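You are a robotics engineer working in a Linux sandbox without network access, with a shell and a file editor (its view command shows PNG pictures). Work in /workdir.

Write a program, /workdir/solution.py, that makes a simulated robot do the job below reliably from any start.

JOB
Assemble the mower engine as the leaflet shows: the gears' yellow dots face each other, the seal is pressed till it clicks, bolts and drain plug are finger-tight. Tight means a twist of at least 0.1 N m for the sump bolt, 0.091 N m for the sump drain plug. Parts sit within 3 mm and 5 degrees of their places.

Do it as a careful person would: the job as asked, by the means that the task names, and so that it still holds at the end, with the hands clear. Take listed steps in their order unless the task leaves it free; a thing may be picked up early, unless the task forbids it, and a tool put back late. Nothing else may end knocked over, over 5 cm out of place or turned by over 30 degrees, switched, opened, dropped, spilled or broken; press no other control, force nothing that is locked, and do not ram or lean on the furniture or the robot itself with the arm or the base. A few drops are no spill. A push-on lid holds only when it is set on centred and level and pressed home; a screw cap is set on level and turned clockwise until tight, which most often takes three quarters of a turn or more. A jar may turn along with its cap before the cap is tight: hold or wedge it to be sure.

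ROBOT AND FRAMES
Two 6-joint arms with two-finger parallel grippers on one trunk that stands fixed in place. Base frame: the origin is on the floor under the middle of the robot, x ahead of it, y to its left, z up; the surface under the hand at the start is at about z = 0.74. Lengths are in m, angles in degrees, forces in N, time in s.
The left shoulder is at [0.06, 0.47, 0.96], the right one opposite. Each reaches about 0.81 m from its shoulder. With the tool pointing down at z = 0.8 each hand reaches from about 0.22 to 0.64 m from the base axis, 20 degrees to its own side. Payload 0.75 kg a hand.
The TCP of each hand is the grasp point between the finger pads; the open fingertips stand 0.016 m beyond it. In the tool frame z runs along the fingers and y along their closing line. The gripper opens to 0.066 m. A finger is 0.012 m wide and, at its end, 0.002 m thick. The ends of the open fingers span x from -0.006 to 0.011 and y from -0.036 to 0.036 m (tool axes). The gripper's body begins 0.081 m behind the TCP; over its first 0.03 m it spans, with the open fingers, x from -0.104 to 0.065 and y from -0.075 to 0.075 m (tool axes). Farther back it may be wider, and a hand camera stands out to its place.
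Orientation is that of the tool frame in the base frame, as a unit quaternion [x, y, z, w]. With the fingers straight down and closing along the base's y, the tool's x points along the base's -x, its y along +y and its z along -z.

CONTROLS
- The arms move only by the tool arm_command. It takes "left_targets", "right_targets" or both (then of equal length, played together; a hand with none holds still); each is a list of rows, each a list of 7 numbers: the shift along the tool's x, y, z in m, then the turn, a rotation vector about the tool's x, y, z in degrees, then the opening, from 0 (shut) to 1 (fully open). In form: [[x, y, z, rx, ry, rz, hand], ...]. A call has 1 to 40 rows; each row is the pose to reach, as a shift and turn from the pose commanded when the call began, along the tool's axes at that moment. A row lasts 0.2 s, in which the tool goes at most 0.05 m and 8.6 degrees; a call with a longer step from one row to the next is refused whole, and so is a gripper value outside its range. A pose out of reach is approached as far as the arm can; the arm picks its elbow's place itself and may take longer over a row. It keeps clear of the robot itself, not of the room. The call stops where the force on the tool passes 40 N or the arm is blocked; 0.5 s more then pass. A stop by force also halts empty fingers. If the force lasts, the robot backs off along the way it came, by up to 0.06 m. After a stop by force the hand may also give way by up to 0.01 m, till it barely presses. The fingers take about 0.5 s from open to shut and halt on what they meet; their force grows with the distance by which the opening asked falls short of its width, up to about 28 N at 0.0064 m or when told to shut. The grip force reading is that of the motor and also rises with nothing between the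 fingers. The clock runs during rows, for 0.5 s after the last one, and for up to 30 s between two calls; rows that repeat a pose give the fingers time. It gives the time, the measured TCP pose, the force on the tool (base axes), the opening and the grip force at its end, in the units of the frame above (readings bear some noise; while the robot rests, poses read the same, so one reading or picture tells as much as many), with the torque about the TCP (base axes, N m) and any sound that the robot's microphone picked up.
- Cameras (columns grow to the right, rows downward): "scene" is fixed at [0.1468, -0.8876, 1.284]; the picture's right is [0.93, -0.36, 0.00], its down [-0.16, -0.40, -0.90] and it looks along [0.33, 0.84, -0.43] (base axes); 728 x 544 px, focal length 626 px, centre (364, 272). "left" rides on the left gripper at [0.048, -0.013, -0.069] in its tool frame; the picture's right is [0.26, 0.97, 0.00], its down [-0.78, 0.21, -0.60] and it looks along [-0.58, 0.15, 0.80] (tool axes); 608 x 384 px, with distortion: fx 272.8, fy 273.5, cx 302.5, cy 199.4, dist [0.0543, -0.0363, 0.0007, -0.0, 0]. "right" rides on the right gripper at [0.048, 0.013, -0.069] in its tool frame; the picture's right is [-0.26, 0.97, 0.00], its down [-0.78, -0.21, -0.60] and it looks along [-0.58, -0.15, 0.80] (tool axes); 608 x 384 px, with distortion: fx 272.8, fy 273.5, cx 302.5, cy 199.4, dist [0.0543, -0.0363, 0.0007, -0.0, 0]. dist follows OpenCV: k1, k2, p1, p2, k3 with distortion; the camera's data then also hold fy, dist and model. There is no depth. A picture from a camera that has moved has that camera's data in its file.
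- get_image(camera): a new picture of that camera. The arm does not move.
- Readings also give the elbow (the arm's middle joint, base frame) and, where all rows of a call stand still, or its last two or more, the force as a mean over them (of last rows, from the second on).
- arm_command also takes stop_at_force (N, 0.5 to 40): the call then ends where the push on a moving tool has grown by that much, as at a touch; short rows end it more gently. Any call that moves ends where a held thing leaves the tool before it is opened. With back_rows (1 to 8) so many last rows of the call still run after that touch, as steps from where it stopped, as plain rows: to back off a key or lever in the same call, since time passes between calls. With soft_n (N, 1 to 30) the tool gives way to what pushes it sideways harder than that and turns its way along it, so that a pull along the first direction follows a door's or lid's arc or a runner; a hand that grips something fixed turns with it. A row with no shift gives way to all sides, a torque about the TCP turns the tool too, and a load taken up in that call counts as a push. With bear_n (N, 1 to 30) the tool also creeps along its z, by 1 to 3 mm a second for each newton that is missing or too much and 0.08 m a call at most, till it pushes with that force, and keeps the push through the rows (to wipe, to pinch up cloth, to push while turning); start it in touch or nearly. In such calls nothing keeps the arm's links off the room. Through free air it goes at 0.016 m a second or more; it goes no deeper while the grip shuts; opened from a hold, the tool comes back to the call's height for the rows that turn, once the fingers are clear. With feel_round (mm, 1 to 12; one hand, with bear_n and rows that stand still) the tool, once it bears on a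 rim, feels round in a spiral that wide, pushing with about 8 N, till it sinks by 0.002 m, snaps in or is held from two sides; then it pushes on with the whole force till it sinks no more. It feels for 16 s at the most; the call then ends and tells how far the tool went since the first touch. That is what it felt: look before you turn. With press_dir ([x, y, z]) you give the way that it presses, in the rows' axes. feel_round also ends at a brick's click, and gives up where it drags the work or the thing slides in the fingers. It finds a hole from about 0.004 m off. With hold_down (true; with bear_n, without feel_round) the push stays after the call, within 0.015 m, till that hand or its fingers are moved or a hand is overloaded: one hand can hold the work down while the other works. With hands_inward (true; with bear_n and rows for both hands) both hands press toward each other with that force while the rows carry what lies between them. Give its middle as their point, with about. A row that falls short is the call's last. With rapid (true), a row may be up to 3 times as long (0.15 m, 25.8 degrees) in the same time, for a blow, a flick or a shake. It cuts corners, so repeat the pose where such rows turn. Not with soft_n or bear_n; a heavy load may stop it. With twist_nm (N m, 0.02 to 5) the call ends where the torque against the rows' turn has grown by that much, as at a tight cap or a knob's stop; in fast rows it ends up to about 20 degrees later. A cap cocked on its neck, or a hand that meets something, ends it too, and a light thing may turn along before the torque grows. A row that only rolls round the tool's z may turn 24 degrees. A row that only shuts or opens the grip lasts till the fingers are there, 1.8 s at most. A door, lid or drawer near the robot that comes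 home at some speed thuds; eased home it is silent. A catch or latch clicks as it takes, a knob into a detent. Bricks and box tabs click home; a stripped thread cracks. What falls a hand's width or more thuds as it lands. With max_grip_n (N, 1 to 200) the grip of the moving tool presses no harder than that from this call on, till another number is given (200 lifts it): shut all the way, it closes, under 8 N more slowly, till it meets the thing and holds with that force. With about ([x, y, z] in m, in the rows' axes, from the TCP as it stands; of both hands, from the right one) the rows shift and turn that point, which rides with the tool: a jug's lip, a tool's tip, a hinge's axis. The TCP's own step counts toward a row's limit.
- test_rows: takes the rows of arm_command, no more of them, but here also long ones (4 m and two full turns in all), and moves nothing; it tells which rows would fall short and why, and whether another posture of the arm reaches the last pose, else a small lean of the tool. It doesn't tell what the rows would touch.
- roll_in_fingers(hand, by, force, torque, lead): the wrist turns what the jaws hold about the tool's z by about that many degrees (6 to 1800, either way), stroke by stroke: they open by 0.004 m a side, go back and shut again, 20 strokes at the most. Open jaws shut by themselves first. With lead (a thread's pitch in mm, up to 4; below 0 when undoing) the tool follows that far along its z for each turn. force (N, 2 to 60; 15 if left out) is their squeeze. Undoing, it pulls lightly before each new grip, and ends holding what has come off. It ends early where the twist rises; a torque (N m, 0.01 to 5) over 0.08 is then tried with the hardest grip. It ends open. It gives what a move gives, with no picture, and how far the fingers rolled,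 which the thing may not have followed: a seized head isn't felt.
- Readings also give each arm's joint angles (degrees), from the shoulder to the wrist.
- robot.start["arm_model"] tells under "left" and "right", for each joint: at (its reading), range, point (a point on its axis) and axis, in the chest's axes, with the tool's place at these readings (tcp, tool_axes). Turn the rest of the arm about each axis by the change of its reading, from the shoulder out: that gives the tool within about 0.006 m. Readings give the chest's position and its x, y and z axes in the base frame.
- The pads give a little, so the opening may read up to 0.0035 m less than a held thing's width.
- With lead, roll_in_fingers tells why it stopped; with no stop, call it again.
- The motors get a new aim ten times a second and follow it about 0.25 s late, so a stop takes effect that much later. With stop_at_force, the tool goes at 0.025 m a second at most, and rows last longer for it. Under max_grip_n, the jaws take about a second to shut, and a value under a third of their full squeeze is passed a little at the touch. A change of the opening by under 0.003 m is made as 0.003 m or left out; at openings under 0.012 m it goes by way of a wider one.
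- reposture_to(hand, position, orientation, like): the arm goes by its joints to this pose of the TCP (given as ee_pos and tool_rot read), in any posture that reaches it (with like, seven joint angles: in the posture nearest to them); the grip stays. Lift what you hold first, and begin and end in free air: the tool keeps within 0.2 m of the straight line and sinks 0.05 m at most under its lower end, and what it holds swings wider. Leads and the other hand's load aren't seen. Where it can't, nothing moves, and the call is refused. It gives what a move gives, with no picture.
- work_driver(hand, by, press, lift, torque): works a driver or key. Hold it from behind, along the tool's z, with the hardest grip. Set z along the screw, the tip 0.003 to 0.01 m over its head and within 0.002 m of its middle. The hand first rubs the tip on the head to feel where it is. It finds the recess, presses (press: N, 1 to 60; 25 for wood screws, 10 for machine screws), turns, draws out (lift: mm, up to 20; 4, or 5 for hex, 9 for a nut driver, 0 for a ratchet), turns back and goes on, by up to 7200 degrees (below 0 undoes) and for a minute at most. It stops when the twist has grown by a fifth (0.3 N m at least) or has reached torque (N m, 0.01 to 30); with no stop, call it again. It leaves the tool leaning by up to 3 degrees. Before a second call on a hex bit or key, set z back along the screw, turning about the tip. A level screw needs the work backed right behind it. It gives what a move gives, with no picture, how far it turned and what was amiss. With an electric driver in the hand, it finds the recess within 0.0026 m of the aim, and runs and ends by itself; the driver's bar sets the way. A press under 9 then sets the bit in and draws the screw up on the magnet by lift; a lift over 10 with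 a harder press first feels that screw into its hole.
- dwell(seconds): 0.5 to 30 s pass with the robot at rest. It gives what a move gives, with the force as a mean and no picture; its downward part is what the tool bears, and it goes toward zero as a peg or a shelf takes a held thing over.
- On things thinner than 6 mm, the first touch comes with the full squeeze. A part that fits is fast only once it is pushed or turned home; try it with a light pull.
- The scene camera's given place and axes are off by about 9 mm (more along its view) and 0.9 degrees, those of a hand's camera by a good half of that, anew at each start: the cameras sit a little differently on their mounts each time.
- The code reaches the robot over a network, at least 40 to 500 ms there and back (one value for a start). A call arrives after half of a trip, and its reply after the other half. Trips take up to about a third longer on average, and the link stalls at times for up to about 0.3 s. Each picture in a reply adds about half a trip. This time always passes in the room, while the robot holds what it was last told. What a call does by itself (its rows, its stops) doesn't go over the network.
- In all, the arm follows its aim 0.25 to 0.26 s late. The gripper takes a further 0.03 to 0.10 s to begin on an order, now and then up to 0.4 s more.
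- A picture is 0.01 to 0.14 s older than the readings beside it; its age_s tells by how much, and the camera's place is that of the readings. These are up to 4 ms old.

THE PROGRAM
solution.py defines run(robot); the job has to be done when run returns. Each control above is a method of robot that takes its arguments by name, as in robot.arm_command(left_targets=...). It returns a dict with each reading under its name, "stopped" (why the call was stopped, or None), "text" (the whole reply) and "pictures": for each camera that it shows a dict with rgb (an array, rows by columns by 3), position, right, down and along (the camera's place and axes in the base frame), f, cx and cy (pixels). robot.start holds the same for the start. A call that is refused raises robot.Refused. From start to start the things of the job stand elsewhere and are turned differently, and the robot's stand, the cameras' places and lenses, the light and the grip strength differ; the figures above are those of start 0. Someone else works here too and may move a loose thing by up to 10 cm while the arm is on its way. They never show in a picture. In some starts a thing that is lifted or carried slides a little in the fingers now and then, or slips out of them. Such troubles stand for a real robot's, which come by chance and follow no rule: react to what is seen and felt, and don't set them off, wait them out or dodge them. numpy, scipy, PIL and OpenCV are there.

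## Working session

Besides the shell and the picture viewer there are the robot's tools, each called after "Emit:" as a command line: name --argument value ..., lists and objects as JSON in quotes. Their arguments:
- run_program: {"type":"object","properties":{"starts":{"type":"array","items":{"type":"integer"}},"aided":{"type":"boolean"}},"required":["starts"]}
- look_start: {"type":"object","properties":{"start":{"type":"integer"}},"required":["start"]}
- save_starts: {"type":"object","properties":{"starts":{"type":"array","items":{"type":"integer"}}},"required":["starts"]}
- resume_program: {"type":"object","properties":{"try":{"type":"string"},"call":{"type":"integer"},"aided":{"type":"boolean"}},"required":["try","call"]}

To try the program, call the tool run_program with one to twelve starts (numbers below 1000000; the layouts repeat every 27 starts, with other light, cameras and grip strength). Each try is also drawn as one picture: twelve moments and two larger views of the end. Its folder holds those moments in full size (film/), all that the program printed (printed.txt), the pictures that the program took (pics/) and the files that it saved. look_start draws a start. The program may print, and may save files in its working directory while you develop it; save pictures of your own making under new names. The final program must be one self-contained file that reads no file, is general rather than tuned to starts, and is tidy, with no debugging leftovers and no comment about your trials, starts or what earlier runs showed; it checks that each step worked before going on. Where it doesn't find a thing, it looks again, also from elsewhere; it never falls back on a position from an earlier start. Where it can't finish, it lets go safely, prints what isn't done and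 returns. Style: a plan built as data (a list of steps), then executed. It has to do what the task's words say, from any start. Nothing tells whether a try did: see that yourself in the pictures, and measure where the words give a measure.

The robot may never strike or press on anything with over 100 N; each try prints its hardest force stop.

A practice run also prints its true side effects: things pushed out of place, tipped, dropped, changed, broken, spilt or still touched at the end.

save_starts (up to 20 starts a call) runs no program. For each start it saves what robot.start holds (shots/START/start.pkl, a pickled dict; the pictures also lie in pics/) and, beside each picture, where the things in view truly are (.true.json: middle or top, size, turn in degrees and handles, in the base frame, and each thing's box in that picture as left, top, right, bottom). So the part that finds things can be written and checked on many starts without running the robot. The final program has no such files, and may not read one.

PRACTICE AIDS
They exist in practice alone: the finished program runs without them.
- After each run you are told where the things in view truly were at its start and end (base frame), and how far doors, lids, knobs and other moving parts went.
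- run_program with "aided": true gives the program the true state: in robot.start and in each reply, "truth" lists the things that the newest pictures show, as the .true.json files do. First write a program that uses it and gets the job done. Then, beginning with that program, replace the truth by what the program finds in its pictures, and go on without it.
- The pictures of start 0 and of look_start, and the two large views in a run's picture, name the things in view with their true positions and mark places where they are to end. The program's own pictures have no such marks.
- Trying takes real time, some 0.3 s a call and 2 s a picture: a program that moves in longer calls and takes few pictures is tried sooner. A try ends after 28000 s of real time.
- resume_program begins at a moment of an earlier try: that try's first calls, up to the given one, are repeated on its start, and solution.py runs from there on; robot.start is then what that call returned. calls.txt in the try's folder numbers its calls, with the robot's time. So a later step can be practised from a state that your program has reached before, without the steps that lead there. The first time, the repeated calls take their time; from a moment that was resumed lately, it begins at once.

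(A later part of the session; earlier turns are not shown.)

```bash
cd /workdir; cat dev/src/g_find.py; cat dev/lib.py; cat dev/sol.sh dev/lg.sh
```

```text
# ---------------------------------------------------------------------------- finding things

# Chromas against that of the bench, and how widely each strays.
GREY, BLUE, GREEN = (-0.24, -0.25, 0.13), (-0.85, -0.72, 0.4), (-0.7, 0.12, 0.3)
YELLOW, RED, WOODEN = (-0.05, 0.52, 0.2), (0.3, -0.2, 0.3), (-0.03, 0.08, 0.2)

# How a kind looks: its colour, how many times it repeats in a turn (0: round), the leans (degrees)
# at which it comes to rest, the score of its edges when it fits, and the radius (mm) of its dot.
Looks = namedtuple('Looks', 'colour repeats leans score dot', defaults=(0,))
LOOKS = {
    'crankcase': Looks(GREY, 1, (0,), 0.78), 'leaflet': Looks(GREY, 1, (0,), 0.7), 'cover': Looks(GREY, 1, (0,), 0.78),
    'gasket': Looks(GREEN, 1, (0,), 0.85), 'camshaft': Looks(GREY, 1, (0, 49.5, 126), 0.55, 34),
    'pulley': Looks(YELLOW, 0, (0,), 0.79), 'bearing': Looks(RED, 0, (0,), 0.85), 'washer': Looks(YELLOW, 0, (0,), 0.88),
    'sleeve': Looks(BLUE, 0, (0, 90), 0.8), 'timing gear': Looks(GREY, 1, (0,), 0.55, 16.6), 'seal': Looks(GREY, 0, (0,), 0.86),
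    'governor gear': Looks(GREY, 2, (0,), 0.45), 'plug': Looks(YELLOW, 6, (0, 104, 55), 0.58),
    'rack': Looks(WOODEN, 1, (0,), 0.85), 'gasket stand': Looks(WOODEN, 2, (0,), 0.75), 'washer stand': Looks(WOODEN, 2, (0,), 0.65),
    'bolt': Looks(GREY, 6, (82,), 0.58), 'dowel': Looks(GREY, 0, (0, 90), 0.65),
}
FIXTURES = ('crankcase', 'leaflet', 'rack', 'gasket stand', 'washer stand')
KEYED, THREADED, BROAD = ('timing gear', 'camshaft', 'gasket', 'cover'), ('bolt', 'plug'), ('gasket', 'cover')
SLIM = ('sleeve', 'dowel', 'bolt', 'plug')
EVERYTHING = [*LOOKS, 'bolt', 'bolt', 'bolt', 'dowel']
NEXT_TEETH = np.arange(-8, 9) * DEG


def feet(kind):
    """The points of a part that have to find their holes or pins."""
    return np.c_[DOWELS_AT, [0, 0]] * MM if kind in BROAD else np.zeros((1, 3))


def likeness(tint, colour):
    return np.exp(-((tint[..., 0] - colour[0]) ** 2 + (tint[..., 1] - colour[1]) ** 2) / (2 * colour[2] ** 2))


def set_on_bench(thing):
    """The thing, turned as it is, resting on the bench with its middle over the origin."""
    return thing.at(shifted(thing.T, [*-thing.middle[:2], BENCH - thing.points(3000)[:, 2].min()]))


class Plan:
    """The bench from above, layer by layer: the level edges and the colours that the pictures agree on."""

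    def __init__(self, views, corner, size):
        self.views, self.corner, self.shape = views, np.array(corner), np.round(np.divide(size, 2 * MM)).astype(int) * 2
        self.layers, self.open = {}, np.ones(self.shape, np.float32)

    def cells(self, points):
        return np.round((points[..., :2] - self.corner) / MM).astype(np.int32)

    def bench(self):
        """The corners of the bench's top, by its colour and its edges."""
        layer, options = self.layer(0, 2), []
        wood = np.clip(layer[..., 2] * 8 + 1, -1, 1) * np.any(layer != 0, -1)
        for turn in np.arange(-2, 2.1, 0.4) * DEG:
            corners = np.array([(1, 1), (1, -1), (-1, -1), (-1, 1)]) * BENCH_SIZE / 2 @ rot_z(turn)[:2, :2].T
            inside, sides = np.zeros((2, 321, 521), np.float32)
            cells = np.round(corners[:, ::-1] / (2 * MM)).astype(np.int32) + [260, 160]
            cv2.fillConvexPoly(inside, cells, 1)
            for k in range(4):
                cv2.line(sides, cells[k - 1], cells[k], (-1) ** k)
            score = sum(cv2.filter2D(image, -1, kernel / np.abs(kernel).sum(), borderType=cv2.BORDER_CONSTANT)
                        for image, kernel in ((wood, inside), (layer[..., 0], sides)))
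            options.append((score.max(), corners + self.corner + np.array(np.unravel_index(score.argmax(), score.shape)) * 2 * MM))
        return max(options, key=lambda option: option[0])[1]

    def restrict(self, outline, inside):
        """From now on looks only well inside a convex outline, or well outside it."""
        mask = cv2.fillConvexPoly(np.zeros(self.shape, np.uint8), cv2.convexHull(self.cells(outline)[:, ::-1].copy()), 1)
        self.open *= mask if inside else 1 - cv2.dilate(mask, np.ones((7, 7)))

    def layer(self, height, cell=1):
        """Edges as vectors of twice their angle, and tints, at this many millimetres."""
        if (height, cell) not in self.layers:
            self.layers[height, cell] = self.gather(height) if cell == 1 else \
                cv2.GaussianBlur(self.layer(height), (0, 0), 1.2)[::cell, ::cell] * np.float32([2, 2, 1, 1])
        return self.layers[height, cell]

    def gather(self, height):
        total = np.zeros((*self.shape, 5), np.float32)
        for view in self.views:
            over = view.eye[2] - BENCH - height * MM
            first, last = (np.clip((view.eye[:2] + k * over - self.corner) / MM, 0, self.shape).astype(int) for k in (-1.3, 1.3))
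            if (last - first).min() < 8:
                continue
            corner = self.corner + first * MM
            top, valid = view.plan_view(corner, last - first, MM, BENCH + height * MM)
            smooth = cv2.GaussianBlur(np.sqrt(top + np.float32(6)) @ Sighting.BLEND.T, (0, 0), 0.7)
            dx, dy = (cv2.Sobel(smooth, cv2.CV_32F, k, 1 - k, scale=1 / 8) for k in (0, 1))
            xx, xy, yy = (np.einsum('ijk,ijk->ij', a, b) for a, b in ((dx, dx), (dx, dy), (dy, dy)))
            x, y = (((corner[k] - view.eye[k] + np.arange((last - first)[k]) * MM) / over) ** 2 for k in (0, 1))
            weight = (valid / (1 + x[:, None] + y) ** 3 / over ** 2).astype(np.float32)
            share = weight / (xx + yy + 0.1)
            total[first[0]:last[0], first[1]:last[1]] += np.dstack(
                [(yy - xx) * share, -2 * xy * share, view.tint(top)[..., :2] * weight[..., None], weight])
        return total[..., :4] / (total[..., 4:] + 0.1)

    def match(self, thing, cell):
        """How well a thing's edges and colour fit with it over each cell instead of over the origin."""
        half = int(thing.radius / MM / cell) + 8

        def stamp(points, values):
            kernel = np.zeros((2 * half + 1,) * 2, np.float32)
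            np.add.at(kernel, tuple(np.round(points[:, :2] / MM / cell).astype(int).T + half), values)
            return kernel

        def layer_of(points):
            return int(np.median(points[:, 2] - BENCH) / MM / 4 + 0.5) * 4

        points, along = thing.shape.outline(carry(inverse(thing.T), thing.middle + UP))
        points, along = carry(thing.T, points), along @ thing.T[:3, :3].T
        height = layer_of(points)
        near = np.abs(points[:, 2] - BENCH - height * MM) < 6 * MM
        layer, angle = self.layer(height, cell), 2 * bearing(along[near].T)
        body = thing.points(20000)
        inside = (stamp(body[np.abs(body[:, 2] - BENCH - height * MM) < 10 * MM], 1) > 0).astype(np.float32)
        whole = (stamp(body, 1) > 0).astype(np.float32)
        around = cv2.dilate(whole, np.ones((3, 3)), iterations=5) - cv2.dilate(whole, np.ones((3, 3)))
        colour = LOOKS[thing.kind].colour
        terms = [(likeness(layer[..., 2:], colour) * (colour is not WOODEN), inside / inside.sum() - 0.8 * around / around.sum()),
                 (layer[..., 0], stamp(points[near], np.cos(angle) / len(angle))),
                 (layer[..., 1], stamp(points[near], np.sin(angle) / len(angle)))]
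        mask = self.open[::cell, ::cell]
        return mask * sum(cv2.filter2D(image * mask, -1, kernel, borderType=cv2.BORDER_CONSTANT) for image, kernel in terms)

    def guesses(self, kind, tilt, known):
        """The likeliest poses of a kind at one lean, apart from where known things are."""
        looks, size = LOOKS[kind], Thing(kind, pose()).radius
        cell = 2 if size > 30 * MM else 1
        whole = 2 * np.pi / (1 if tilt else looks.repeats) if tilt or (looks.repeats and not looks.dot and size > 20 * MM) else 1e-3
        trials = [set_on_bench(Thing(kind, pose(rotation=rot_z(turn) @ rot_y(tilt))))
                  for turn in np.arange(0, whole, np.clip(4 * MM / size, 2.5 * DEG, 15 * DEG))]
        best, which = -1.0, 0
        for i, trial in enumerate(trials):
            score = self.match(trial, cell)
            best, which = np.maximum(best, score), np.where(score > best, i, which)
        peaks = np.argwhere((best == cv2.dilate(best, np.ones((13, 13)))) & (best > 0.1))
        for peak in peaks[np.argsort(-best[tuple(peaks.T)])]:
            trial, place = trials[which[tuple(peak)]], self.corner + peak * cell * MM
            if overlap(trial.at(shifted(trial.T, [*place, 0 if kind in FIXTURES else 14 * MM])), known) < 0.3:
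                yield trial.at(shifted(trial.T, [*place, 0]))


def overlap(thing, others):
    """The share of a thing that lies in others."""
    points = thing.points(150)
    inside = np.zeros(len(points), bool)
    for other in others:
        if other is not thing and norm(other.middle - thing.middle) < other.radius + thing.radius:
            inside |= other.holds(points)
    return inside.mean()


def tints(points, sights, others):
    """The mean tint at each of these points with how often it is washed out by glare, and which of them are seen."""
    total, count = np.zeros((len(points), 4)), np.zeros(len(points))
    for s in sights:
        seen = visible(points, s.view, others)
        rgb = sample(s.view.rgb, s.view.project(points[seen]))
        total[seen] += np.c_[s.view.tint(rgb), rgb.max(1) > 245]
        count += seen
    return total / np.maximum(count, 1)[:, None], count > 0


def spun(T, angle):
    return T @ pose(rotation=rot_z(angle))


def face_dot(thing, sights, others):
    """Turns a gear's pose so that its dot lies on the spot that is brighter and yellower than both its sides."""
    turns, radius = np.arange(0, 360, 2) * DEG, LOOKS[thing.kind].dot
    ring = np.c_[circle(radius * MM, count=180), np.full(180, thing.shape.faces[:, 2].min() + MM)]
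    tint, seen = tints(carry(thing.T, ring), sights, others)
    shine, aside = np.where(seen, tint[:, 1] + tint[:, 2], -np.inf), round(5.5 / radius / (2 * DEG))
    sides = np.maximum(np.roll(shine, aside), np.roll(shine, -aside))
    dot = np.maximum(shine - np.maximum(sides, np.median(shine[seen]) if seen.any() else 0) - 0.15, 0)
    peak = turns[(dot + np.roll(dot, 1) + np.roll(dot, -1)).argmax()]
    near = wrap(turns - peak)
    weight = dot * (np.abs(near) < 4.5 / radius)
    face_dot.last = dot.max(), dot[np.abs(near) > 8 / radius].max()  #dev
    return spun(thing.T, peak + (weight @ near) / (weight.sum() + 1e-9)), dot.max() > 0.1


def rate(thing, sights, others):
    """About 1 for a thing whose edges and colour the pictures show."""
    looks = LOOKS[thing.kind]
    body = thing.shape.faces if lean(thing.T) < 0.3 else thing.shape.cloud[::len(thing.shape.cloud) // 150 | 1]
    tint, seen = tints(carry(thing.T, body) + 0.5 * MM * UP, sights, [o for o in others if o is not thing])
    colour = np.maximum(likeness(tint, looks.colour), 0.7 * tint[:, 3])[seen].mean() if seen.any() else 0.0
    thing.parts = search([thing.T], sights)[1], colour  #dev
    return search([thing.T], sights)[1] / looks.score * min(1.0, 0.3 + colour / (0.7 if looks.colour is not RED else 0.5))


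def fit(thing, views, others, reach=4 * MM, rises=(0,), respin=True):
    """The thing where the pictures show it, within reach of where it is thought to be."""
    looks, fitted = LOOKS[thing.kind], thing.at(thing.T)
    others = [o for o in others if o is not thing]
    lying, grain = lean(thing.T) > 20 * DEG, max(MM, reach / 5)
    sights = sightings(fitted, views, others, reach + max(rises) + thing.radius / 5)
    if not sights:
        return fitted
    poses = [fitted.T]
    if lying or (looks.repeats and not looks.dot and thing.radius > 20 * MM):
        poses = [turned(fitted.T, rot_z(k * grain / thing.radius), thing.middle) for k in range(-3, 4)]
    if respin and looks.dot:
        poses = [spun(T, k * 0.6 / looks.dot) for T in poses for k in range(-3, 5)][::3 if lying else 2]
    fitted.T, _ = search(poses, sights, lattice(reach, grain, rises), grain)
    dotted = True
    for _ in range(2):
        if respin and looks.dot:
            fitted.T, dotted = face_dot(fitted, sights, others)
        elif respin and looks.repeats > 1 and looks.colour is not WOODEN:
            turns = np.arange(0, 360 / looks.repeats, 12) * DEG
            fitted.T, _ = search([spun(fitted.T, turn) for turn in turns], sights, lattice(MM, MM))
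        sights = sightings(fitted, views, others)
        if looks.dot:
            fitted.T, _ = search([spun(fitted.T, turn) for turn in NEXT_TEETH], sights, lattice(0.5 * MM, 0.5 * MM))
        raised = len(sights) > 1 and (lying or fitted.T[2, 3] > BENCH + MM)
        likely = freedom((2, 2, 1.5 if raised else 0.2), (2, 2, 3) if raised else (0, 0, 3 * bool(looks.repeats)))
        if lying and looks.repeats:
            likely = np.vstack([likely, np.r_[0, 0, 0, fitted.T[:3, 2] * 4 * DEG]])
        fitted.T = refine(fitted.T, sights, likely)
    fitted.score = rate(fitted, sights, others) * (1.0 if dotted else 0.7)
    return fitted


def perches(gasket):
    """The poses of the gasket on its seat, and with either eye or both on top of a dowel."""
    yield gasket.T
    first, second = carry(gasket.T, feet(gasket.kind))
    for (one, other), roll in itertools.product(np.array([(11, 0), (0, 11), (11, 11)]) * MM, np.arange(-8, 9, 4) * DEG):
        along = unit(second - first + UP * (other - one))
        yield shifted(turned(gasket.T, rot(along * roll) @ righting(unit(second - first), along), first), UP * one)


def fit_on_axis(thing, views, others, highest):
    """The thing where the pictures show it: in its place, or up to so much above it."""
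    if thing.kind == 'gasket':
        poses, turns = perches(thing), np.arange(-3, 4) * DEG
        steps, grain, likely = lattice(6 * MM, 1.5 * MM), 2 * MM, freedom((3, 3, 3), (3, 3, 2))
    else:
        poses = [shifted(thing.T, UP * rise) for rise in np.arange(0, highest + 3 * MM, 6 * MM)]
        turns = NEXT_TEETH if thing.kind in KEYED else np.arange(0, 60 if thing.kind in THREADED else 1, 10) * DEG
        steps, grain = lattice(0.5 * MM, 0.5 * MM, np.arange(-3, 4) * MM), MM
        likely = freedom((0.4, 0.4, 2), (0.2, 0.2, 2 * bool(LOOKS[thing.kind].repeats)))
    fits = []
    for T in poses:
        seen = thing.at(T)
        sights = sightings(seen, views, others, 12 * MM)
        seen.T = refine(search([spun(T, turn) for turn in turns], sights, steps, grain)[0], sights, likely)
        seen.score = rate(seen, sightings(seen, views, others), others) - 0.04 * bool(fits)
        fits.append(seen)
    return max(fits, key=lambda seen: seen.score)


def find(plan, kind, count, known):
    """The best fitting things of a kind, best first, that do not lie in known things or in each other."""
    size = Thing(kind, pose()).radius
    fits, found = [], []
    for tilt in LOOKS[kind].leans:
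        for guess in itertools.islice(plan.guesses(kind, tilt * DEG, known), count + (3 if size > 80 * MM else 7 if size > 20 * MM else 18)):
            thing = fit(guess, plan.views, known)
            if kind not in FIXTURES and (thing.score < 0.93 or overlap(thing, known) > 0.1):
                fits.append(fit(guess, plan.views, known, rises=np.arange(0, 25, 2) * MM))
                fits[-1].score *= 0.95
            fits.append(thing)
            found = []
            for thing in sorted(fits, key=lambda t: -t.score):
                if overlap(thing, known + found) < 0.3 and not any(other.surrounds(thing.middle) for other in known + found):
                    found.append(thing)
            if sum(thing.score > 0.85 for thing in found) >= count:
                return found
    return found


def stand_under(gasket):
    return Thing('gasket stand', pose([*carry(gasket.T, [3 * MM, -25 * MM, 0])[:2], BENCH], rot_z(bearing(gasket.T[:, 0]))))


def find_all(views, kinds, known, bench=None, corner=(0.2, -0.7), size=(0.72, 1.4)):
    """Things of these kinds beside the known ones, and the bench's outline."""
    plan, found = Plan(views, corner, size), []
    bench = plan.bench() if bench is None else bench
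    plan.restrict(bench + unit(bench - bench.mean(0)) * 12 * MM, inside=True)
    for kind in sorted(set(kinds), key=list(LOOKS).index):
        for leaflet in (thing for thing in known + found if thing.kind == 'leaflet'):
            plan.restrict(leaflet.points(20000), inside=False)
        count = list(kinds).count(kind)
        if kind == 'gasket stand':
            fits = [fit(stand_under(thing), views, known + found) for thing in found if thing.kind == 'gasket']
        else:
            fits = find(plan, kind, count, known + found)
        report(kind, count, fits)  #dev
        found += [thing for thing in fits[:count] if thing.score > (0.65 if kind in FIXTURES else 0.55)]
    return found, bench
"""dev loader: execs the src parts into this module"""
import glob as _g, os as _os, sys, pickle, time
for _f in sorted(_g.glob('/workdir/dev/src/*.py')):
    exec(compile(open(_f).read(), _f, 'exec'))
np.set_printoptions(precision=2, suppress=True, linewidth=220)
sys.path.insert(0, '/workdir/dev')
from mont import mont
class FakeRobot:
    def __init__(s, start): s.start = start
def dump_views(views, arms, name, **more):
    out = []
    for v in views:
        d = dict(v.__dict__); d['arm'] = v.arm.hand; out.append({k: x for k, x in d.items() if not k.startswith('_')})
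    pickle.dump(dict(views=out, arms={a.hand: dict(errors=a.errors, mount=a.mount, **({'tips': a.tips, 'wood': a.wood})) for a in arms}, **more), open(name, 'wb'))
def load_views(name):
    D = pickle.load(open(name, 'rb'))
    R = FakeRobot(pickle.load(open('/workdir/shots/0/start.pkl', 'rb')))
    A = {h: Arm(R, h) for h in ('left', 'right')}
    for h, a in A.items(): a.__dict__.update(D['arms'][h])
    V = []
    for d in D['views']:
        v = View.__new__(View); v.__dict__.update(d); v.arm = A[d['arm']]; V.append(v)
    for a in A.values():
        if a.wood is None and any(v.arm is a for v in V): a.wood = wood_colour([v for v in V if v.arm is a])
    return A, V, D
def overlay(v, things, p, half, n=300, gamma=.7, others=()):
    """crop around p with the things' visible edges drawn"""
    uv0=v.project(np.array(p,float));r=half/((p-v.eye)@v.T[:3,2])*v.focal[0];k=n/(2*r)
    M=np.array([[k,0,n/2-k*uv0[0]],[0,k,n/2-k*uv0[1]]]);im=cv2.warpAffine(v.rgb,M,(n,n),flags=cv2.INTER_CUBIC)
    im=(255*(im/255)**gamma).astype(np.uint8)
    for t in things:
        s=Sighting(t,v,[o for o in list(things)+list(others) if o is not t],0)
        for u in v.project(carry(t.T,s.points))@M[:,:2].T+M[:,2]:
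            if abs(u).max()<5000: cv2.circle(im,tuple(int(x) for x in np.round(u*8)),6,(255,0,255),-1,cv2.LINE_AA,3)
    return im

NAMES={'timing gear':'timing gear','camshaft':'camshaft','governor gear':'governor gear','governor sleeve':'sleeve','thrust washer':'washer','ball bearing':'bearing','dowel pin':'dowel','sump gasket':'gasket','sump cover':'cover','drive pulley':'pulley','oil seal':'seal','sump drain plug':'plug','sump bolt':'bolt'}
def all_truth(n):
    import json
    out=[]
    for f in _g.glob('/workdir/shots/%d/pics/*.true.json'%(n%27)):
        t=json.load(open(f))
        for e in (t if isinstance(t,list) else t['things']):
            if e['name'] in NAMES and not any(o['name']==e['name'] and norm(np.subtract(o['centre'],e['centre']))<.004 for o in out): out.append(e)
    return out

def report(kind,count,F): pass
def load_shop(n,robot=None):
    A,V,D=load_views(f'/workdir/data/s{n}.pkl');K,bench=pickle.load(open(f'/workdir/data/k{n}.pkl','rb'))
    S=Shop(robot or A['left'].robot)
    for a in S.arms: a.__dict__.update(D['arms'][a.hand]); a.wood=A[a.hand].wood
    S.things=[Thing(*k) for k in K if not(n==2 and k[0]=='gasket stand')];S.bench=bench
    return S
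SCALE=np.repeat([MM,DEG],3)
LOG=dict(calls=0,t=0,n=0,robot=None)
def fmt(a):
    if isinstance(a,(float,np.floating)): return '%.2f'%a
    if isinstance(a,np.ndarray): return '['+' '.join('%.1f'%x for x in a.ravel())+']'
    if isinstance(a,Hold): return 'H(%g,%g,%g)'%(a.floor,a.roll,a.askew)
    if isinstance(a,tuple): return '('+' '.join(map(fmt,a))+')'
    return str(a)
def note(*a,view=None,things=()):
    tag=''
    if view is not None:
        LOG['n']+=1;tag=' #%d'%LOG['n'];_os.makedirs('v',exist_ok=True)
        d={k:x for k,x in view.__dict__.items() if k not in('hidden',)};d['arm']=view.arm.hand;d['wood']=view.arm.wood
        pickle.dump((d,[(t.kind,t.T) for t in things],a[0]),open('v/%d.pkl'%LOG['n'],'wb'))
    open('log.txt','a').write('%4d %5.0f '%(LOG['calls'],LOG['t'])+' '.join(map(fmt,a))+tag+'\n')
class Spy:
    """counts calls, logs stops and sounds"""
    def __init__(s,robot): s.r=robot;s.start=robot.start;s.Refused=robot.Refused;LOG['robot']=s;s.truth=None
    def __getattr__(s,name):
        def call(**k):
            try: r=getattr(s.r,name)(**k)
            except s.Refused as e: note('REFUSED',name,str(e)[:200]);raise
            LOG['calls']+=1;LOG['t']=r.get('t',LOG['t']);s.truth=r.get('truth') or s.truth
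            for key in r:
                if (key=='stopped' or key not in s.start and 'mean' not in key and key!='truth') and r[key] and 'torque grew' not in str(r[key]) and 'allow a turn' not in key and 'stopped in' not in key and 'so far' not in key: note(key.upper(),r[key])
            open('texts.txt','a').write('--- %d %s\n%s\n'%(LOG['calls'],name,r['text'] if name!='get_image' else ''))
            return r
        return call
class _A: pass
def load_note(run,n):
    d,th,tag=pickle.load(open(_g.glob('/workdir/runs/%s/v/%d.pkl'%(run,n))[0],'rb'));v=View.__new__(View);v.__dict__.update(d);v.arm=_A();v.arm.wood=d['wood'];v.arm.hand=d['arm']
    v.hide([carry(v.tool,c) for c in finger_corners(v.width)]);return v,[Thing(*t) for t in th],tag
def start_number(): return int(_os.getcwd().split('start')[-1])
def save_state(S,name):
    keys=('errors','tips','wood','mount','aim','sure','opening','leads','q','width')
    pickle.dump(dict(arms=[{k:getattr(a,k) for k in keys} for a in S.arms],things=[(t.kind,t.T,S.mounted.index(t)+1 if t in S.mounted else 0) for t in S.things],bench=S.bench,calls=LOG['calls'],surveys=S.surveys),open(name,'wb'))
def load_state(name,robot):
    D=pickle.load(open(name,'rb'));S=Shop(FakeRobot(pickle.load(open('/workdir/shots/0/start.pkl','rb'))));S.robot=robot;S.bench=D['bench'];LOG['calls']=D['calls'];S.surveys=D.get('surveys',1)
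    for a,d in zip(S.arms,D['arms']): a.__dict__.update(d);a.robot=robot
    S.busy=None
    for k,T,m in sorted(D['things'],key=lambda e:e[2]):
        S.things.append(Thing(k,T))
        if m: S.mounted.append(S.things[-1])
    return S
def keep(S,views):
    dump_views(views,S.arms,'survey%d.pkl'%S.surveys)
    pickle.dump(([(k.kind,k.T,k.score) for k in S.things],S.bench),open('known%d.pkl'%S.surveys,'wb'))
T0=time.time()
def true_note(S,i):
    p=S.mounted[-1].middle;E=[e for e in LOG['robot'].truth or [] if NAMES.get(e['name'])==PLAN[i].kind and norm(np.subtract(e['centre'],p))<.03]
    for e in E: note('true',PLAN[i].kind,'z %.1f'%(e['centre'][2]/MM-p[2]/MM),'yaw',e['yaw'],'tilt',e['tilt'],'engine %.1f'%(bearing(S.place_of(PLAN[0],0)[:,0])/DEG))
def drive(robot,state=None,steps=range(17)):
    """dev driver: from a saved state (resume), the saved survey of this start, or a new survey"""
    import traceback
    n=start_number()
    if state: S=load_state('/workdir/runs/%s.pkl'%state,Spy(robot))
    elif _os.path.exists('/workdir/data/k%d.pkl'%n):
        S=load_shop(n,Spy(robot));S.surveys=1
        for a in S.arms: a.resume(); a.follow(a.paced(np.linspace(a.q,station(a,*PARK),20),1.)+[station(a,*PARK)])
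    else:
        S=Shop(Spy(robot));S.get_ready();note('ready',len(S.things),*[(t.kind,t.score) for t in S.things if t.score<.85])
    for i in steps:
        note('=====',i,PLAN[i].kind,'real %d cpu %d'%(time.time()-T0,time.process_time()));save_state(S,'s%d.pkl'%i)
        try: S.carry_out(len(S.mounted),PLAN[i]);true_note(S,i)
        except Exception as e: note('FAIL',traceback.format_exc()[-500:]);print('failed',i,PLAN[i].kind,e);return S
    note('===== end');save_state(S,'s%d.pkl'%(i+1));S.park(S.arms);return S
def trace(a):
    open('trace.txt','a').write(' '.join('%.5f'%x for x in np.r_[LOG['calls'],a.side,a.q,a.aim,a.force,a.reply[a.hand+'_wrist_torque'],a.burden])+'\n')
#!/bin/bash
# sol.sh 'python body of run'
cat > /workdir/solution.py <<X
import sys; sys.path.insert(0,'/workdir/dev')
import os; os.environ['OMP_NUM_THREADS']=os.environ['OPENBLAS_NUM_THREADS']='1'
from lib import *
def run(robot):
    $1
X
#!/bin/bash
# lg.sh RUN [from-step [to-step]] [grep -v pattern]
awk -v a=${2:-0} -v b=${3:-99} '/=====/{s=($4=="end")?99:$4} s>=a&&s<=b' /workdir/runs/$1/log.txt | grep -v "JOINTS ALLOW\|torque grew" | grep -v "${4:-zzzz}" | sed 's/-0\.0\([] ]\)/0\1/g; s/ 0\.0\([] ]\)/ 0\1/g; s/\[0\.0 /[0 /; s/^ *//; s/^\([0-9]*\) *[0-9]* /\1 /' | cut -c1-${W:-140}
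```

```bash
cd /workdir; cat dev/src/f_fit.py dev/src/d_survey.py; cat dev/t_grip.py; ls dev; ls runs | tail -30
```

```text
# ---------------------------------------------------------------------------- fitting shapes to pictures

class Thing:
    def __init__(self, kind, T, score=0.0):
        self.kind, self.shape, self.T, self.score = kind, SHAPES[kind], T, score

    def at(self, T):
        return Thing(self.kind, T)

    def points(self, count=300):
        return carry(self.T, self.shape.cloud[::(len(self.shape.cloud) // count) | 1])

    def holds(self, points):
        return self.shape.holds(carry(inverse(self.T), points) / MM)

    def surrounds(self, point):
        """Whether a point lies in the middle of a small thing, be it in its bore."""
        half = np.maximum((self.shape.high - self.shape.low) * [0.35, 0.35, 0.5], [7 * MM, 7 * MM, 0])
        return self.radius < 70 * MM and (np.abs((point - self.middle) @ self.T[:3, :3]) < half).all()

    @property
    def middle(self):
        return carry(self.T, (self.shape.low + self.shape.high) / 2)

    @property
    def radius(self):
        return norm(self.shape.high - self.shape.low) / 2

    def blocks(self, points, eye):
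        back = inverse(self.T)
        return self.shape.blocks(carry(back, points), carry(back, eye))


def visible(points, view, others):
    seen = view.sees(view.project(points), 4) & ((points - view.eye) @ view.T[:3, 2] > 0.02)
    if seen.any():
        middle = points[seen].mean(0)
        way, spread = middle - view.eye, norm(points[seen] - middle).max()
        for other in others:
            nearest = view.eye + way * np.clip((other.middle - view.eye) @ way / (way @ way), 0, 1)
            if seen.any() and norm(nearest - other.middle) < other.radius + spread:
                seen[seen] = ~other.blocks(points[seen] + 1.2 * MM * unit(view.eye - points[seen]), view.eye)
    return seen


class Sighting:
    """The edges of a thing that one picture should show, and the picture's contrast around them.

    The gasket has the same edges as the rim that it lies on, so only its colour counts.
    """

    BLEND = np.array([[0.33, 0.4, 0.27], [0.8, -0.8, 0], [0.3, 0.3, -0.6]], np.float32)
    GREENNESS = np.array([[-0.6, 1, -0.4]] * 3, np.float32) * 0.7

    def __init__(self, thing, view, others, reach):
        edges, blend = (thing.shape.silhouette, self.GREENNESS) if thing.kind == 'gasket' else (thing.shape.outline, self.BLEND)
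        points, along = edges(carry(inverse(thing.T), view.eye))
        seen = visible(carry(thing.T, points), view, others)
        self.view, self.points, self.along, self.count = view, points[seen], along[seen], seen.sum()
        self.pixel = (thing.middle - view.eye) @ view.T[:3, 2] / view.focal[0]
        if self.count:
            uv, pad = view.project(carry(thing.T, self.points)), min(reach / abs(self.pixel), 150) + 8
            self.corner = np.maximum(uv.min(0) - pad, 0).astype(int)
            right, bottom = (uv.max(0) + pad).astype(int)
            self.image = np.sqrt(view.rgb[self.corner[1]:bottom, self.corner[0]:right] + np.float32(6)) @ blend.T

    def lay(self, T):
        """The edges' pixels, their normals, and how the pixels follow a nudge of the thing."""
        points = carry(T, self.points)
        uv = self.view.project(points)
        slope = np.stack([self.view.project(points + 1e-5 * e) - uv for e in np.eye(3)], -1) * 1e5
        along = unit(np.einsum('nij,nj->ni', slope, self.along @ T[:3, :3].T))
        follow = np.concatenate([slope, np.cross((points - T[:3, 3])[:, None], slope)], 2)
        return uv - self.corner, along[:, ::-1] * [1, -1], follow

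    def blur(self, sigma):
        smooth = cv2.GaussianBlur(self.image, (0, 0), sigma)
        du, dv = (cv2.Sobel(smooth, cv2.CV_32F, 1 - k, k, scale=np.hypot(sigma, 1) / 8) for k in (0, 1))
        self.tensor = np.stack([(du * du).sum(2), (du * dv).sum(2), (dv * dv).sum(2)], -1)

    def answer(self, uv, normal):
        """From 0 to 1, how well the picture shows an edge with this normal at each pixel."""
        a, b, c = np.moveaxis(sample(self.tensor, uv), -1, 0)
        across = np.maximum(a * normal[..., 0] ** 2 + 2 * b * normal[..., 0] * normal[..., 1] + c * normal[..., 1] ** 2, 0)
        return across / (across + 4 * np.maximum(a + c - across, 0) + 0.04)

    def nearest_edges(self, uv, normal, reach):
        """How far along its normal each edge lies from one in the picture, and how clear that one is."""
        steps = np.arange(-reach - 1.5, reach + 1.6, 0.5)
        line = uv[:, None] + normal[:, None] * steps[:, None]
        profile = sum(sample(self.image, line + normal[:, None, ::-1] * [k, -k]) for k in (-0.8, 0, 0.8)) / 3
        strength, steps = norm(profile[:, 3:] - profile[:, :-3]), steps[:-3] + 0.75
        left, here, right = strength[:, :-2], strength[:, 1:-1], strength[:, 2:]
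        clear = here ** 2 / (here ** 2 + 0.25) * (here >= left) * (here >= right)
        best = np.arange(len(uv)), (clear * np.sqrt(here) * np.exp(-(steps[1:-1] / reach) ** 2 * 1.5)).argmax(1)
        between = (right - left)[best] / np.maximum((2 * here - left - right)[best], 1e-6) / 4
        return steps[1:-1][best[1]] + np.clip(between, -0.25, 0.25), clear[best]


def sightings(thing, views, others=(), reach=4 * MM, most=6):
    """The pictures that show a thing best."""
    def merit(view):
        return unit(view.eye - thing.middle)[2] - 4 * norm(view.eye - thing.middle)

    found, others = [], [o for o in others if o is not thing]
    for view in sorted(views, key=merit, reverse=True):
        if len(found) < most and visible(thing.points(24), view, ()).any():
            sighting = Sighting(thing, view, others, reach)
            found += [sighting] if sighting.count > 7 else []
    return found


def search(poses, sights, steps=np.zeros((1, 6)), grain=0.0):
    """Of these poses with each of these nudges, the one whose edges fall best on those in the pictures, and its score."""
    total, count = np.zeros((len(poses), len(steps))), 1e-9
    for s in sights:
        s.blur(max(0.6, 0.6 * grain / s.pixel))
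        for scores, T in zip(total, poses):
            uv, normal, follow = (a[::1 + s.count // 150] for a in s.lay(T))
            scores += s.answer(uv + (follow @ steps.T).transpose(2, 0, 1), normal).mean(1) * min(s.count, 60)
        count += min(s.count, 60)
    i, j = np.unravel_index(total.argmax(), total.shape)
    return nudged(poses[i], steps[j]), total[i, j] / count


def refine(T, sights, freedom, reaches=(3, 2, 1.5, 1.5)):
    """Draws a pose onto the pictures' edges. The rows of freedom are the nudges that are likely."""
    start, amount = T, np.zeros(len(freedom))
    for reach in reaches:
        rows, misses, weights = [np.zeros((0, len(freedom)))], [[]], [[]]
        for s in sights:
            uv, normal, follow = s.lay(T)
            miss, clear = s.nearest_edges(uv, normal, reach)
            rows.append(np.einsum('ni,nij->nj', normal, follow) @ freedom.T)
            misses.append(miss)
            weights.append(clear * min(1.0, (60 / s.count) ** 0.5))
        J, miss, clear = np.vstack(rows), np.concatenate(misses), np.concatenate(weights)
        step = np.zeros(len(freedom))
        for _ in range(4):
            w = 2 * clear / (1 + ((miss - J @ step) / (0.35 * reach)) ** 2) ** 1.5
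            step = np.linalg.solve((J.T * w) @ J + np.eye(len(step)), (J.T * w) @ miss - amount)
        amount += step
        T = nudged(start, amount @ freedom)
    return T


def freedom(shift=(0, 0, 0), turn=(0, 0, 0), axes=np.eye(3), lever=(0, 0, 0)):
    """Likely shifts (mm) and turns (degrees) along and about these axes, which meet a lever short of the origin."""
    rows = np.kron(np.eye(2), axes.T) * np.r_[np.multiply(shift, MM), np.multiply(turn, DEG)][:, None]
    rows[:, :3] += np.cross(rows[:, 3:], lever)
    return rows[rows.any(1)]


def lattice(reach, grain, rises=(0,)):
    """Level shifts within reach, at each of these rises."""
    steps = np.arange(-round(reach / grain), round(reach / grain) + 1) * grain
    return np.array([(x, y, z, 0, 0, 0) for x in steps for y in steps for z in rises if np.hypot(x, y) <= reach * 1.1])


class Fingertips:
    """The edges of the open fingers that stand out in their own camera's pictures."""

    def __init__(self, view):
        ends = np.array([corners[[[0, 1], [2, 5], [3, 7]]] for corners in finger_corners(view.width)]).reshape(-1, 2, 3)
        along = np.repeat(ends[:, 1] - ends[:, 0], 20, 0)
        self.edges = np.repeat(ends[:, 0], 20, 0) + along * np.tile(np.linspace(0.05, 0.8, 20), 6)[:, None], unit(along)
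        self.kind, self.T, self.middle, self.shape = 'fingers', view.tool, view.tool[:3, 3], self

    def outline(self, eye):
        return self.edges


def find_fingertips(arm, views):
    """Places the fingers in front of their camera; they are what stays sharp in the mean of its pictures."""
    own = [v for v in views if v.arm is arm]
    mean = copy.copy(own[-1])
    mean.rgb, mean.hidden = sum(v.rgb.astype(np.float32) for v in own) / len(own), None
    sights = [Sighting(Fingertips(mean), mean, (), 6 * MM)]
    T, _ = search([mean.tool], sights, lattice(3.5 * MM, 0.5 * MM, np.arange(-3, 3.1, 0.5) * MM), 0.5 * MM)
    T = refine(T, sights, freedom((2, 2, 2), (0, 0, 0.1), T[:3, :3]))
    arm.tips = arm.tips @ inverse(mean.tool) @ T
    for v in own:
        arm.place(v)


# ---------------------------------------------------------------------------- survey

# Where the right hand looks from (x, y, z, heading, pitch); the left one mirrors it.
SURVEY = [(0.31, -0.48, 0.97, -160, -35), (0.58, -0.60, 0.99, -170, -35), (0.56, -0.34, 1.00, -60, -15),
          (0.37, 0.00, 0.94, -80, -20), (0.32, -0.29, 0.93, -60, -35), (0.31, -0.17, 0.95, 10, -25),
          (0.57, -0.18, 0.99, 60, 20), (0.60, -0.55, 0.99, 90, -15), (0.60, -0.46, 0.99, 130, -15),
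          (0.51, -0.61, 0.98, 110, -15), (0.32, -0.59, 0.93, 30, -35), (0.31, -0.49, 0.94, 90, -35),
          (0.58, -0.30, 0.97, 180, -35), (0.57, -0.11, 0.95, 180, -35), (0.59, -0.16, 0.99, 170, -35),
          (0.50, -0.01, 0.95, 180, -35), (0.43, -0.03, 0.97, 170, -35)]
PARK = (0.33, -0.52, 1.03, 0, 0)


def station(arm, x, y, z, heading, pitch):
    return arm.chain.backward(pose([x, y * arm.side, z], tool_axes(heading * arm.side * DEG, pitch * DEG)))
from lib import *
for n in map(int,sys.argv[1:]):
    S=load_shop(n);t=time.time();todo=list(S.things);out=[]
    for st in PLAN:
        c=[k for k in todo if k.kind==st.kind]
        if not c: continue
        _,th,RT=cheapest([(RT.best_pick(DETOUR).cost,th,RT) for th in c for RT in [Routes(S,st,th)]]);todo.remove(th);o=st.kind[:4]+' '
        for k in range(3):
            det=DETOUR*(1+3*k);P=RT.best_pick(det)
            if not np.isfinite(P.cost): o+='FAIL(%.2f,%.2f)'%tuple(th.middle[:2]);break
            o+='%s%.0f%s/%.0f'%(P.arm.hand[0],np.arccos(-(th.T@P.grip)[2,2])/DEG,'(%d,%d)'%(P.hold.floor,P.hold.askew) if P.hold.cost else '',P.cost)
            g=squared(P.grip,P.hold);c0=RT.seating(P.arm,g,P.hold)[0]
            if c0<RT.least+det: break
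            c1,T=RT.stopover(P.arm,g,P.hold)
            if c0<c1+det: o+='!';break
            if not np.isfinite(c1): o+='NOSPOT';break
            th.T=T;o+='>'
        out.append(o+' '*int(P.cost>7));th.T=S.place_of(st,st.seat)
    print(n,' '.join(x.strip() for x in out if '>' in x or 'FAIL' in x or 'NOSP' in x or x[-1]==' '),'t%.0f'%(time.time()-t))
__pycache__
ba0.py
build.py
cal_runs.py
cam.py
circ.py
cu.py
e1.py
e2.py
e3.py
e4.py
ed.py
fit0.py
fit1.py
fit2.py
fit3.py
kin.py
lg.sh
lib.py
mont.py
pick_survey.py
plot.py
show.py
showat.py
showfull.py
showk.py
showtip.py
sol.sh
src
src_040
src_042
src_v1
t_bench.py
t_bolt.py
t_cal.py
t_cal2.py
t_cal3.py
t_chk.py
t_col.py
t_dim.py
t_dim2.py
t_dot.py
t_dowel.py
t_drift.py
t_drop.py
t_find.py
t_fix.py
t_foul.py
t_gas.py
t_gas2.py
t_gas3.py
t_grip.py
t_meas.py
t_one.py
t_pin.py
t_reach.py
t_servo.py
t_spring.py
t_step.py
t_why.py
t_why2.py
tr.py
x0.py
x_body.py
x_plug.py
x_servo.py
x_servo2.py
x_servo3.py
x_soft.py
x_soft2.py
x_soft3.py
x_survey.py
050_start7
050_start8
050_start9
051_start0
051_start7
051_start8
051_start9
052_start7
052_start8
052_start9
053_start28
053_start29
053_start30
053_start31
053_start32
053_start33
053_start34
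053_start35
054_start37
054_start40
054_start42
054_start43
054_start44
054_start45
054_start47
054_start48
054_start49
054_start50
054_start51
054_start52
```

```bash
cd /workdir; grep -h "=====" runs/053_start34/log.txt runs/053_start29/log.txt; nproc; free -m; sed -n 1,266p dev/src/e_shapes.py | sed -n 120,266p
```

```text
  76   139 ===== 0 timing gear real 449 cpu 90
 111   211 ===== 1 camshaft real 514 cpu 91
 149   296 ===== 2 governor gear real 606 cpu 93
 185   347 ===== 3 sleeve real 661 cpu 96
 210   384 ===== 4 washer real 704 cpu 98
 261   460 ===== 5 bearing real 789 cpu 102
 404   703 ===== 6 dowel real 1053 cpu 124
 491   829 ===== 7 dowel real 1179 cpu 130
 548   906 ===== 8 gasket real 1264 cpu 132
 582   951 ===== 9 cover real 1328 cpu 136
 811  1663 ===== 10 bolt real 2261 cpu 174
 897  1849 ===== 11 bolt real 2473 cpu 182
  76   143 ===== 0 timing gear real 453 cpu 94
 158   291 ===== 1 camshaft real 595 cpu 101
 193   340 ===== 2 governor gear real 651 cpu 102
 215   372 ===== 3 sleeve real 685 cpu 104
 241   408 ===== 4 washer real 723 cpu 105
 273   453 ===== 5 bearing real 778 cpu 107
 325   529 ===== 6 dowel real 888 cpu 111
 406   668 ===== 7 dowel real 1032 cpu 116
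 454   738 ===== 8 gasket real 1100 cpu 118
 488   795 ===== 9 cover real 1166 cpu 123
2
               total        used        free      shared  buff/cache   available
Mem:            3984         316        3724          13         135        3667
Swap:              0           0           0

    def holds(self, points):
        bottom, top = self.heights(points)
        return (points[..., 2] > bottom) & (points[..., 2] < top)

    def blocks(self, points, eye):
        """Which of these points the solid hides from the eye; all in metres, in its own frame."""
        way = unit(eye - points) + 1e-9
        near, far = (self.low - points) / way, (self.high - points) / way
        enter = np.maximum(np.minimum(near, far).max(1), 0)
        leave = np.minimum(np.maximum(near, far).min(1), norm(eye - points))
        hidden = leave > enter
        if hidden.any():
            count = int(np.clip((leave - enter).max() / (1.2 * MM), 4, 60))
            steps = enter[hidden, None] + (leave - enter)[hidden, None] * (np.arange(count) + 0.5) / count
            hidden[hidden] = self.holds((points[hidden, None] + way[hidden, None] * steps[..., None]) / MM).any(1)
        return hidden

    def silhouette(self, eye):
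        """The bounds of a flat shape as the eye sees them: its lower edges where its sides face that way."""
        averted = ((eye / MM - self.edges[:, :3])[:, :2] * self.edges[:, 6:8]).sum(1) < 0
        return np.c_[self.edges[:, :2], self.edges[:, 2] * averted] * MM, self.edges[:, 3:6]

    def outline(self, eye):
        """The edges and contours that the eye sees: points and directions, in metres."""
        centre, radius, z, out, up = self.walls[:, :2], *self.walls[:, 2:].T
        to_eye = eye[:2] / MM - centre
        cosine = (out * radius - up * (eye[2] / MM - z)) / (out * norm(to_eye) + 1e-9)
        edges = [self.edges]
        for side in (-1, 1):
            a = bearing(to_eye.T) + side * np.arccos(np.clip(cosine, -1, 1))
            u = np.c_[np.cos(a), np.sin(a)]
            contour = np.c_[centre + u * radius[:, None], z, -u * up[:, None], out, u * out[:, None], up]
            edges.append(contour[np.abs(cosine) < 0.9])
        edges = np.vstack(edges)
        edges = edges[~self.blocks((edges[:, :3] + 0.6 * edges[:, 6:]) * MM, eye)]
        return edges[:, :3] * MM, edges[:, 3:6]


def tube(inner, outer, z0, z1):
    return [(inner, z0), (outer, z0), (outer, z1), (inner, z1)]


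def hexagon(across_flats):
    return circle(across_flats / np.sqrt(3), count=6)


# The engine's frame stands on the bench under the crank, with x toward the cylinder.
CAM_AT, GOVERNOR_AT, PLUG_AT = (24.25, -53.3), (-37.1, -47.3), (-46.25, -19.45)
DOWELS_AT = [(6.8, 59.1), (-4.2, -99.8)]
BOLTS_AT = [(-46.1, 37.45), (60.8, -92.35), (52.85, 27.5), (-56.8, -79.15)]
WALL = [(0, 0, 55), (*CAM_AT, 49), (*GOVERNOR_AT, 32.5)]
RIM = 71.7


def flange(z0, z1, hollow, shown='top'):
    shape = Shape(165 if z0 else 112).prism(belt(WALL, 3.35), z0, z1, shown)
    for at in DOWELS_AT + BOLTS_AT:
        shape.prism(circle(9.5, at, 60), z0, z1, shown)
    return shape.cut(belt(WALL, -3.35), z1) if hollow else shape


def crankcase():
    shape = flange(16, RIM, True).prism(box(-93, 99, -127, 81), 0, 16, shown='').prism(belt(WALL, 0), 16, 20, shown='')
    shape.prism(box(57, 156, -26, 26), 20, 66, shown='').prism(box(87, 154, -44, 44), 0, 71, shown='')
    shape.prism(belt([(-3, 0, 38), (22, 0, 18)], 0), 20, 58, shown='')
    shape.lathe([(0, 58), (15, 58), (15, 61.6), (11, 61.6), (11, 117.9), (9, 119.9), (9, 142.9), (6.9, 146), (0, 146)])
    shape.lathe(tube(7.15, 12.2, 20, 39), CAM_AT)
    shape.lathe([(0, 20), (8, 20), (8, 62.8), (3, 62.8), (3, 84.5), (2, 86.5), (0, 86.5)], GOVERNOR_AT)
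    for at in DOWELS_AT + BOLTS_AT:
        shape.bore(5.2 if at in DOWELS_AT else 4.25, at, RIM, 58)
    return shape.done()


def gasket():
    shape = flange(0, 1.8, True)
    for at in DOWELS_AT + BOLTS_AT:
        shape.bore(5.6 if at in DOWELS_AT else 4.8, at, 1.8)
    return shape.done()


def cover():
    shape = flange(0, 24.7, False, 'top foot').lathe(tube(0, 10, 24.7, 32.6), CAM_AT).lathe(tube(0, 11.3, 24.7, 30.3), PLUG_AT)
    shape.lathe([(0, 24.7), (23, 24.7), (23, 40.2), (18.3, 40.2), (17.7, 34.5), (0, 34.5)])
    for at in BOLTS_AT:
        shape.bore(4.47, at, 24.7)
    return shape.bore(11.4, (0, 0), 34.5).bore(6.15, PLUG_AT, 30.3).done()


def camshaft():
    shape = Shape(43).lathe([(0, 0), (4.7, 0), (7, 3), (7, 14), (0, 14)]).lathe(tube(0, 9, 14, 37), shown=False)
    shape.lathe(tube(0, 39, 37, 47), shown=False).line(teeth(52, 39, 0.5), 47).line(circle(3.3, (34, 0)), 47)
    shape.lathe([(0, 47), (10, 47), (10, 49.5), (7, 49.5), (7, 73), (4.7, 76), (0, 76)])
    for at in circle(24.5, count=4, phase=np.pi / 4):
        shape.bore(4.6, at, 47, 46)
    return shape.done()


def governor():
    shape = Shape(26).lathe(tube(3.2, 22.5, 0, 8), shown=False).line(teeth(30, 22.5), 8).lathe(tube(3.2, 6.3, 8, 10.6))
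    return shape.prism(box(9, 18.5, -5, 5), 8, 19).prism(box(-18.5, -9, -5, 5), 8, 19).done()


def leaflet():
    shape = Shape(215).prism(box(0, 193, -210, 210), 0, 2)
    for x in range(8, 150, 4):
        within = shape.covered(box(x - 6, x + 4, -210, 210))
        shape.top[within] = x * 1.73
    return shape.done()


def rack():
    shape = Shape(132).prism(box(-37.5, 37.5, -128, 128), 0, 16).prism(box(5.5, 37.5, -33, 128), 16, 32).bore(7.5, (0, -94.5), 16, 5)
    for y in (5, 47, 89):
        shape.bore(5.7, (-20.5, y), 16, 5)
    for y in (-16, 26, 68, 110):
        shape.bore(4.5, (20, y), 32, 5)
    return shape.done()


def stand(length, span, height, plate):
    shape = Shape(length / 2 + 5).prism(box(-plate / 2, plate / 2, -span / 2, span / 2), 0, 3, shown='')
    for y in (-span / 2, span / 2):
        shape.prism(box(-length / 2, length / 2, y - 3.5, y + 3.5), 0, height)
    return shape.done()


def shapes():
    return {
        'leaflet': leaflet(), 'rack': rack(), 'gasket stand': stand(170, 64, 13.3, 55), 'washer stand': stand(28.5, 26, 11, 28.5),
        'crankcase': crankcase(), 'gasket': gasket(), 'cover': cover(), 'camshaft': camshaft(), 'governor gear': governor(),
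        'timing gear': Shape(23).lathe(tube(11.2, 19.5, 0, 14), shown=False).line(teeth(26, 19.5), 14)
                                .bore(11.2, (0, 0), 14).line(circle(2.7, (16.6, 0)), 14).done(),
        'sleeve': Shape(8).lathe([(3.2, 0), (5.9, 0), (6.05, 17), (0, 17), (0, 14), (3.2, 14)]).done(),
        'washer': Shape(19).lathe(tube(11.4, 17.85, 0, 1.8), shown=False).line(circle(11.4), 1.8).line(circle(17.85), 1.8).done(),
        'bearing': Shape(23).lathe(tube(11.15, 22, 0, 12)).line(circle(14.2), 12).line(circle(19.05), 12).done(),
        'dowel': Shape(7).lathe([(0, 0), (3.9, 0), (5, 1.5), (5, 18.5), (3.9, 20), (0, 20)]).done(),
        'seal': Shape(19).lathe([(11.3, 0), (17, 0), (17.9, 1), (17.9, 7.5), (17.5, 8), (12.5, 8), (11.3, 5)]).line(circle(14.25), 8).line(circle(16.25), 8).done(),
        'pulley': Shape(29).lathe([(9.15, 0), (27, 0), (27, 2), (20, 11), (27, 18.5), (27, 20), (14, 20), (14, 22.9), (9.15, 22.9)]).done(),
        'plug': Shape(12).lathe([(0, 0), (4.5, 0), (6, 3), (6, 8.6), (10.3, 8.6), (10.3, 10.2), (0, 10.2)])
                         .prism(hexagon(16), 10.2, 19.8, shown='top corners foot').done(),
        'bolt': Shape(11).lathe([(0, 0), (2.7, 0), (4.05, 3), (4.05, 16.8), (3.75, 16.9), (3.75, 37.9), (8.5, 37.9), (8.5, 39.3), (0, 39.3)])
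                         .prism(hexagon(13), 39.3, 49, shown='top corners').done(),
    }


SHAPES = shapes()
```

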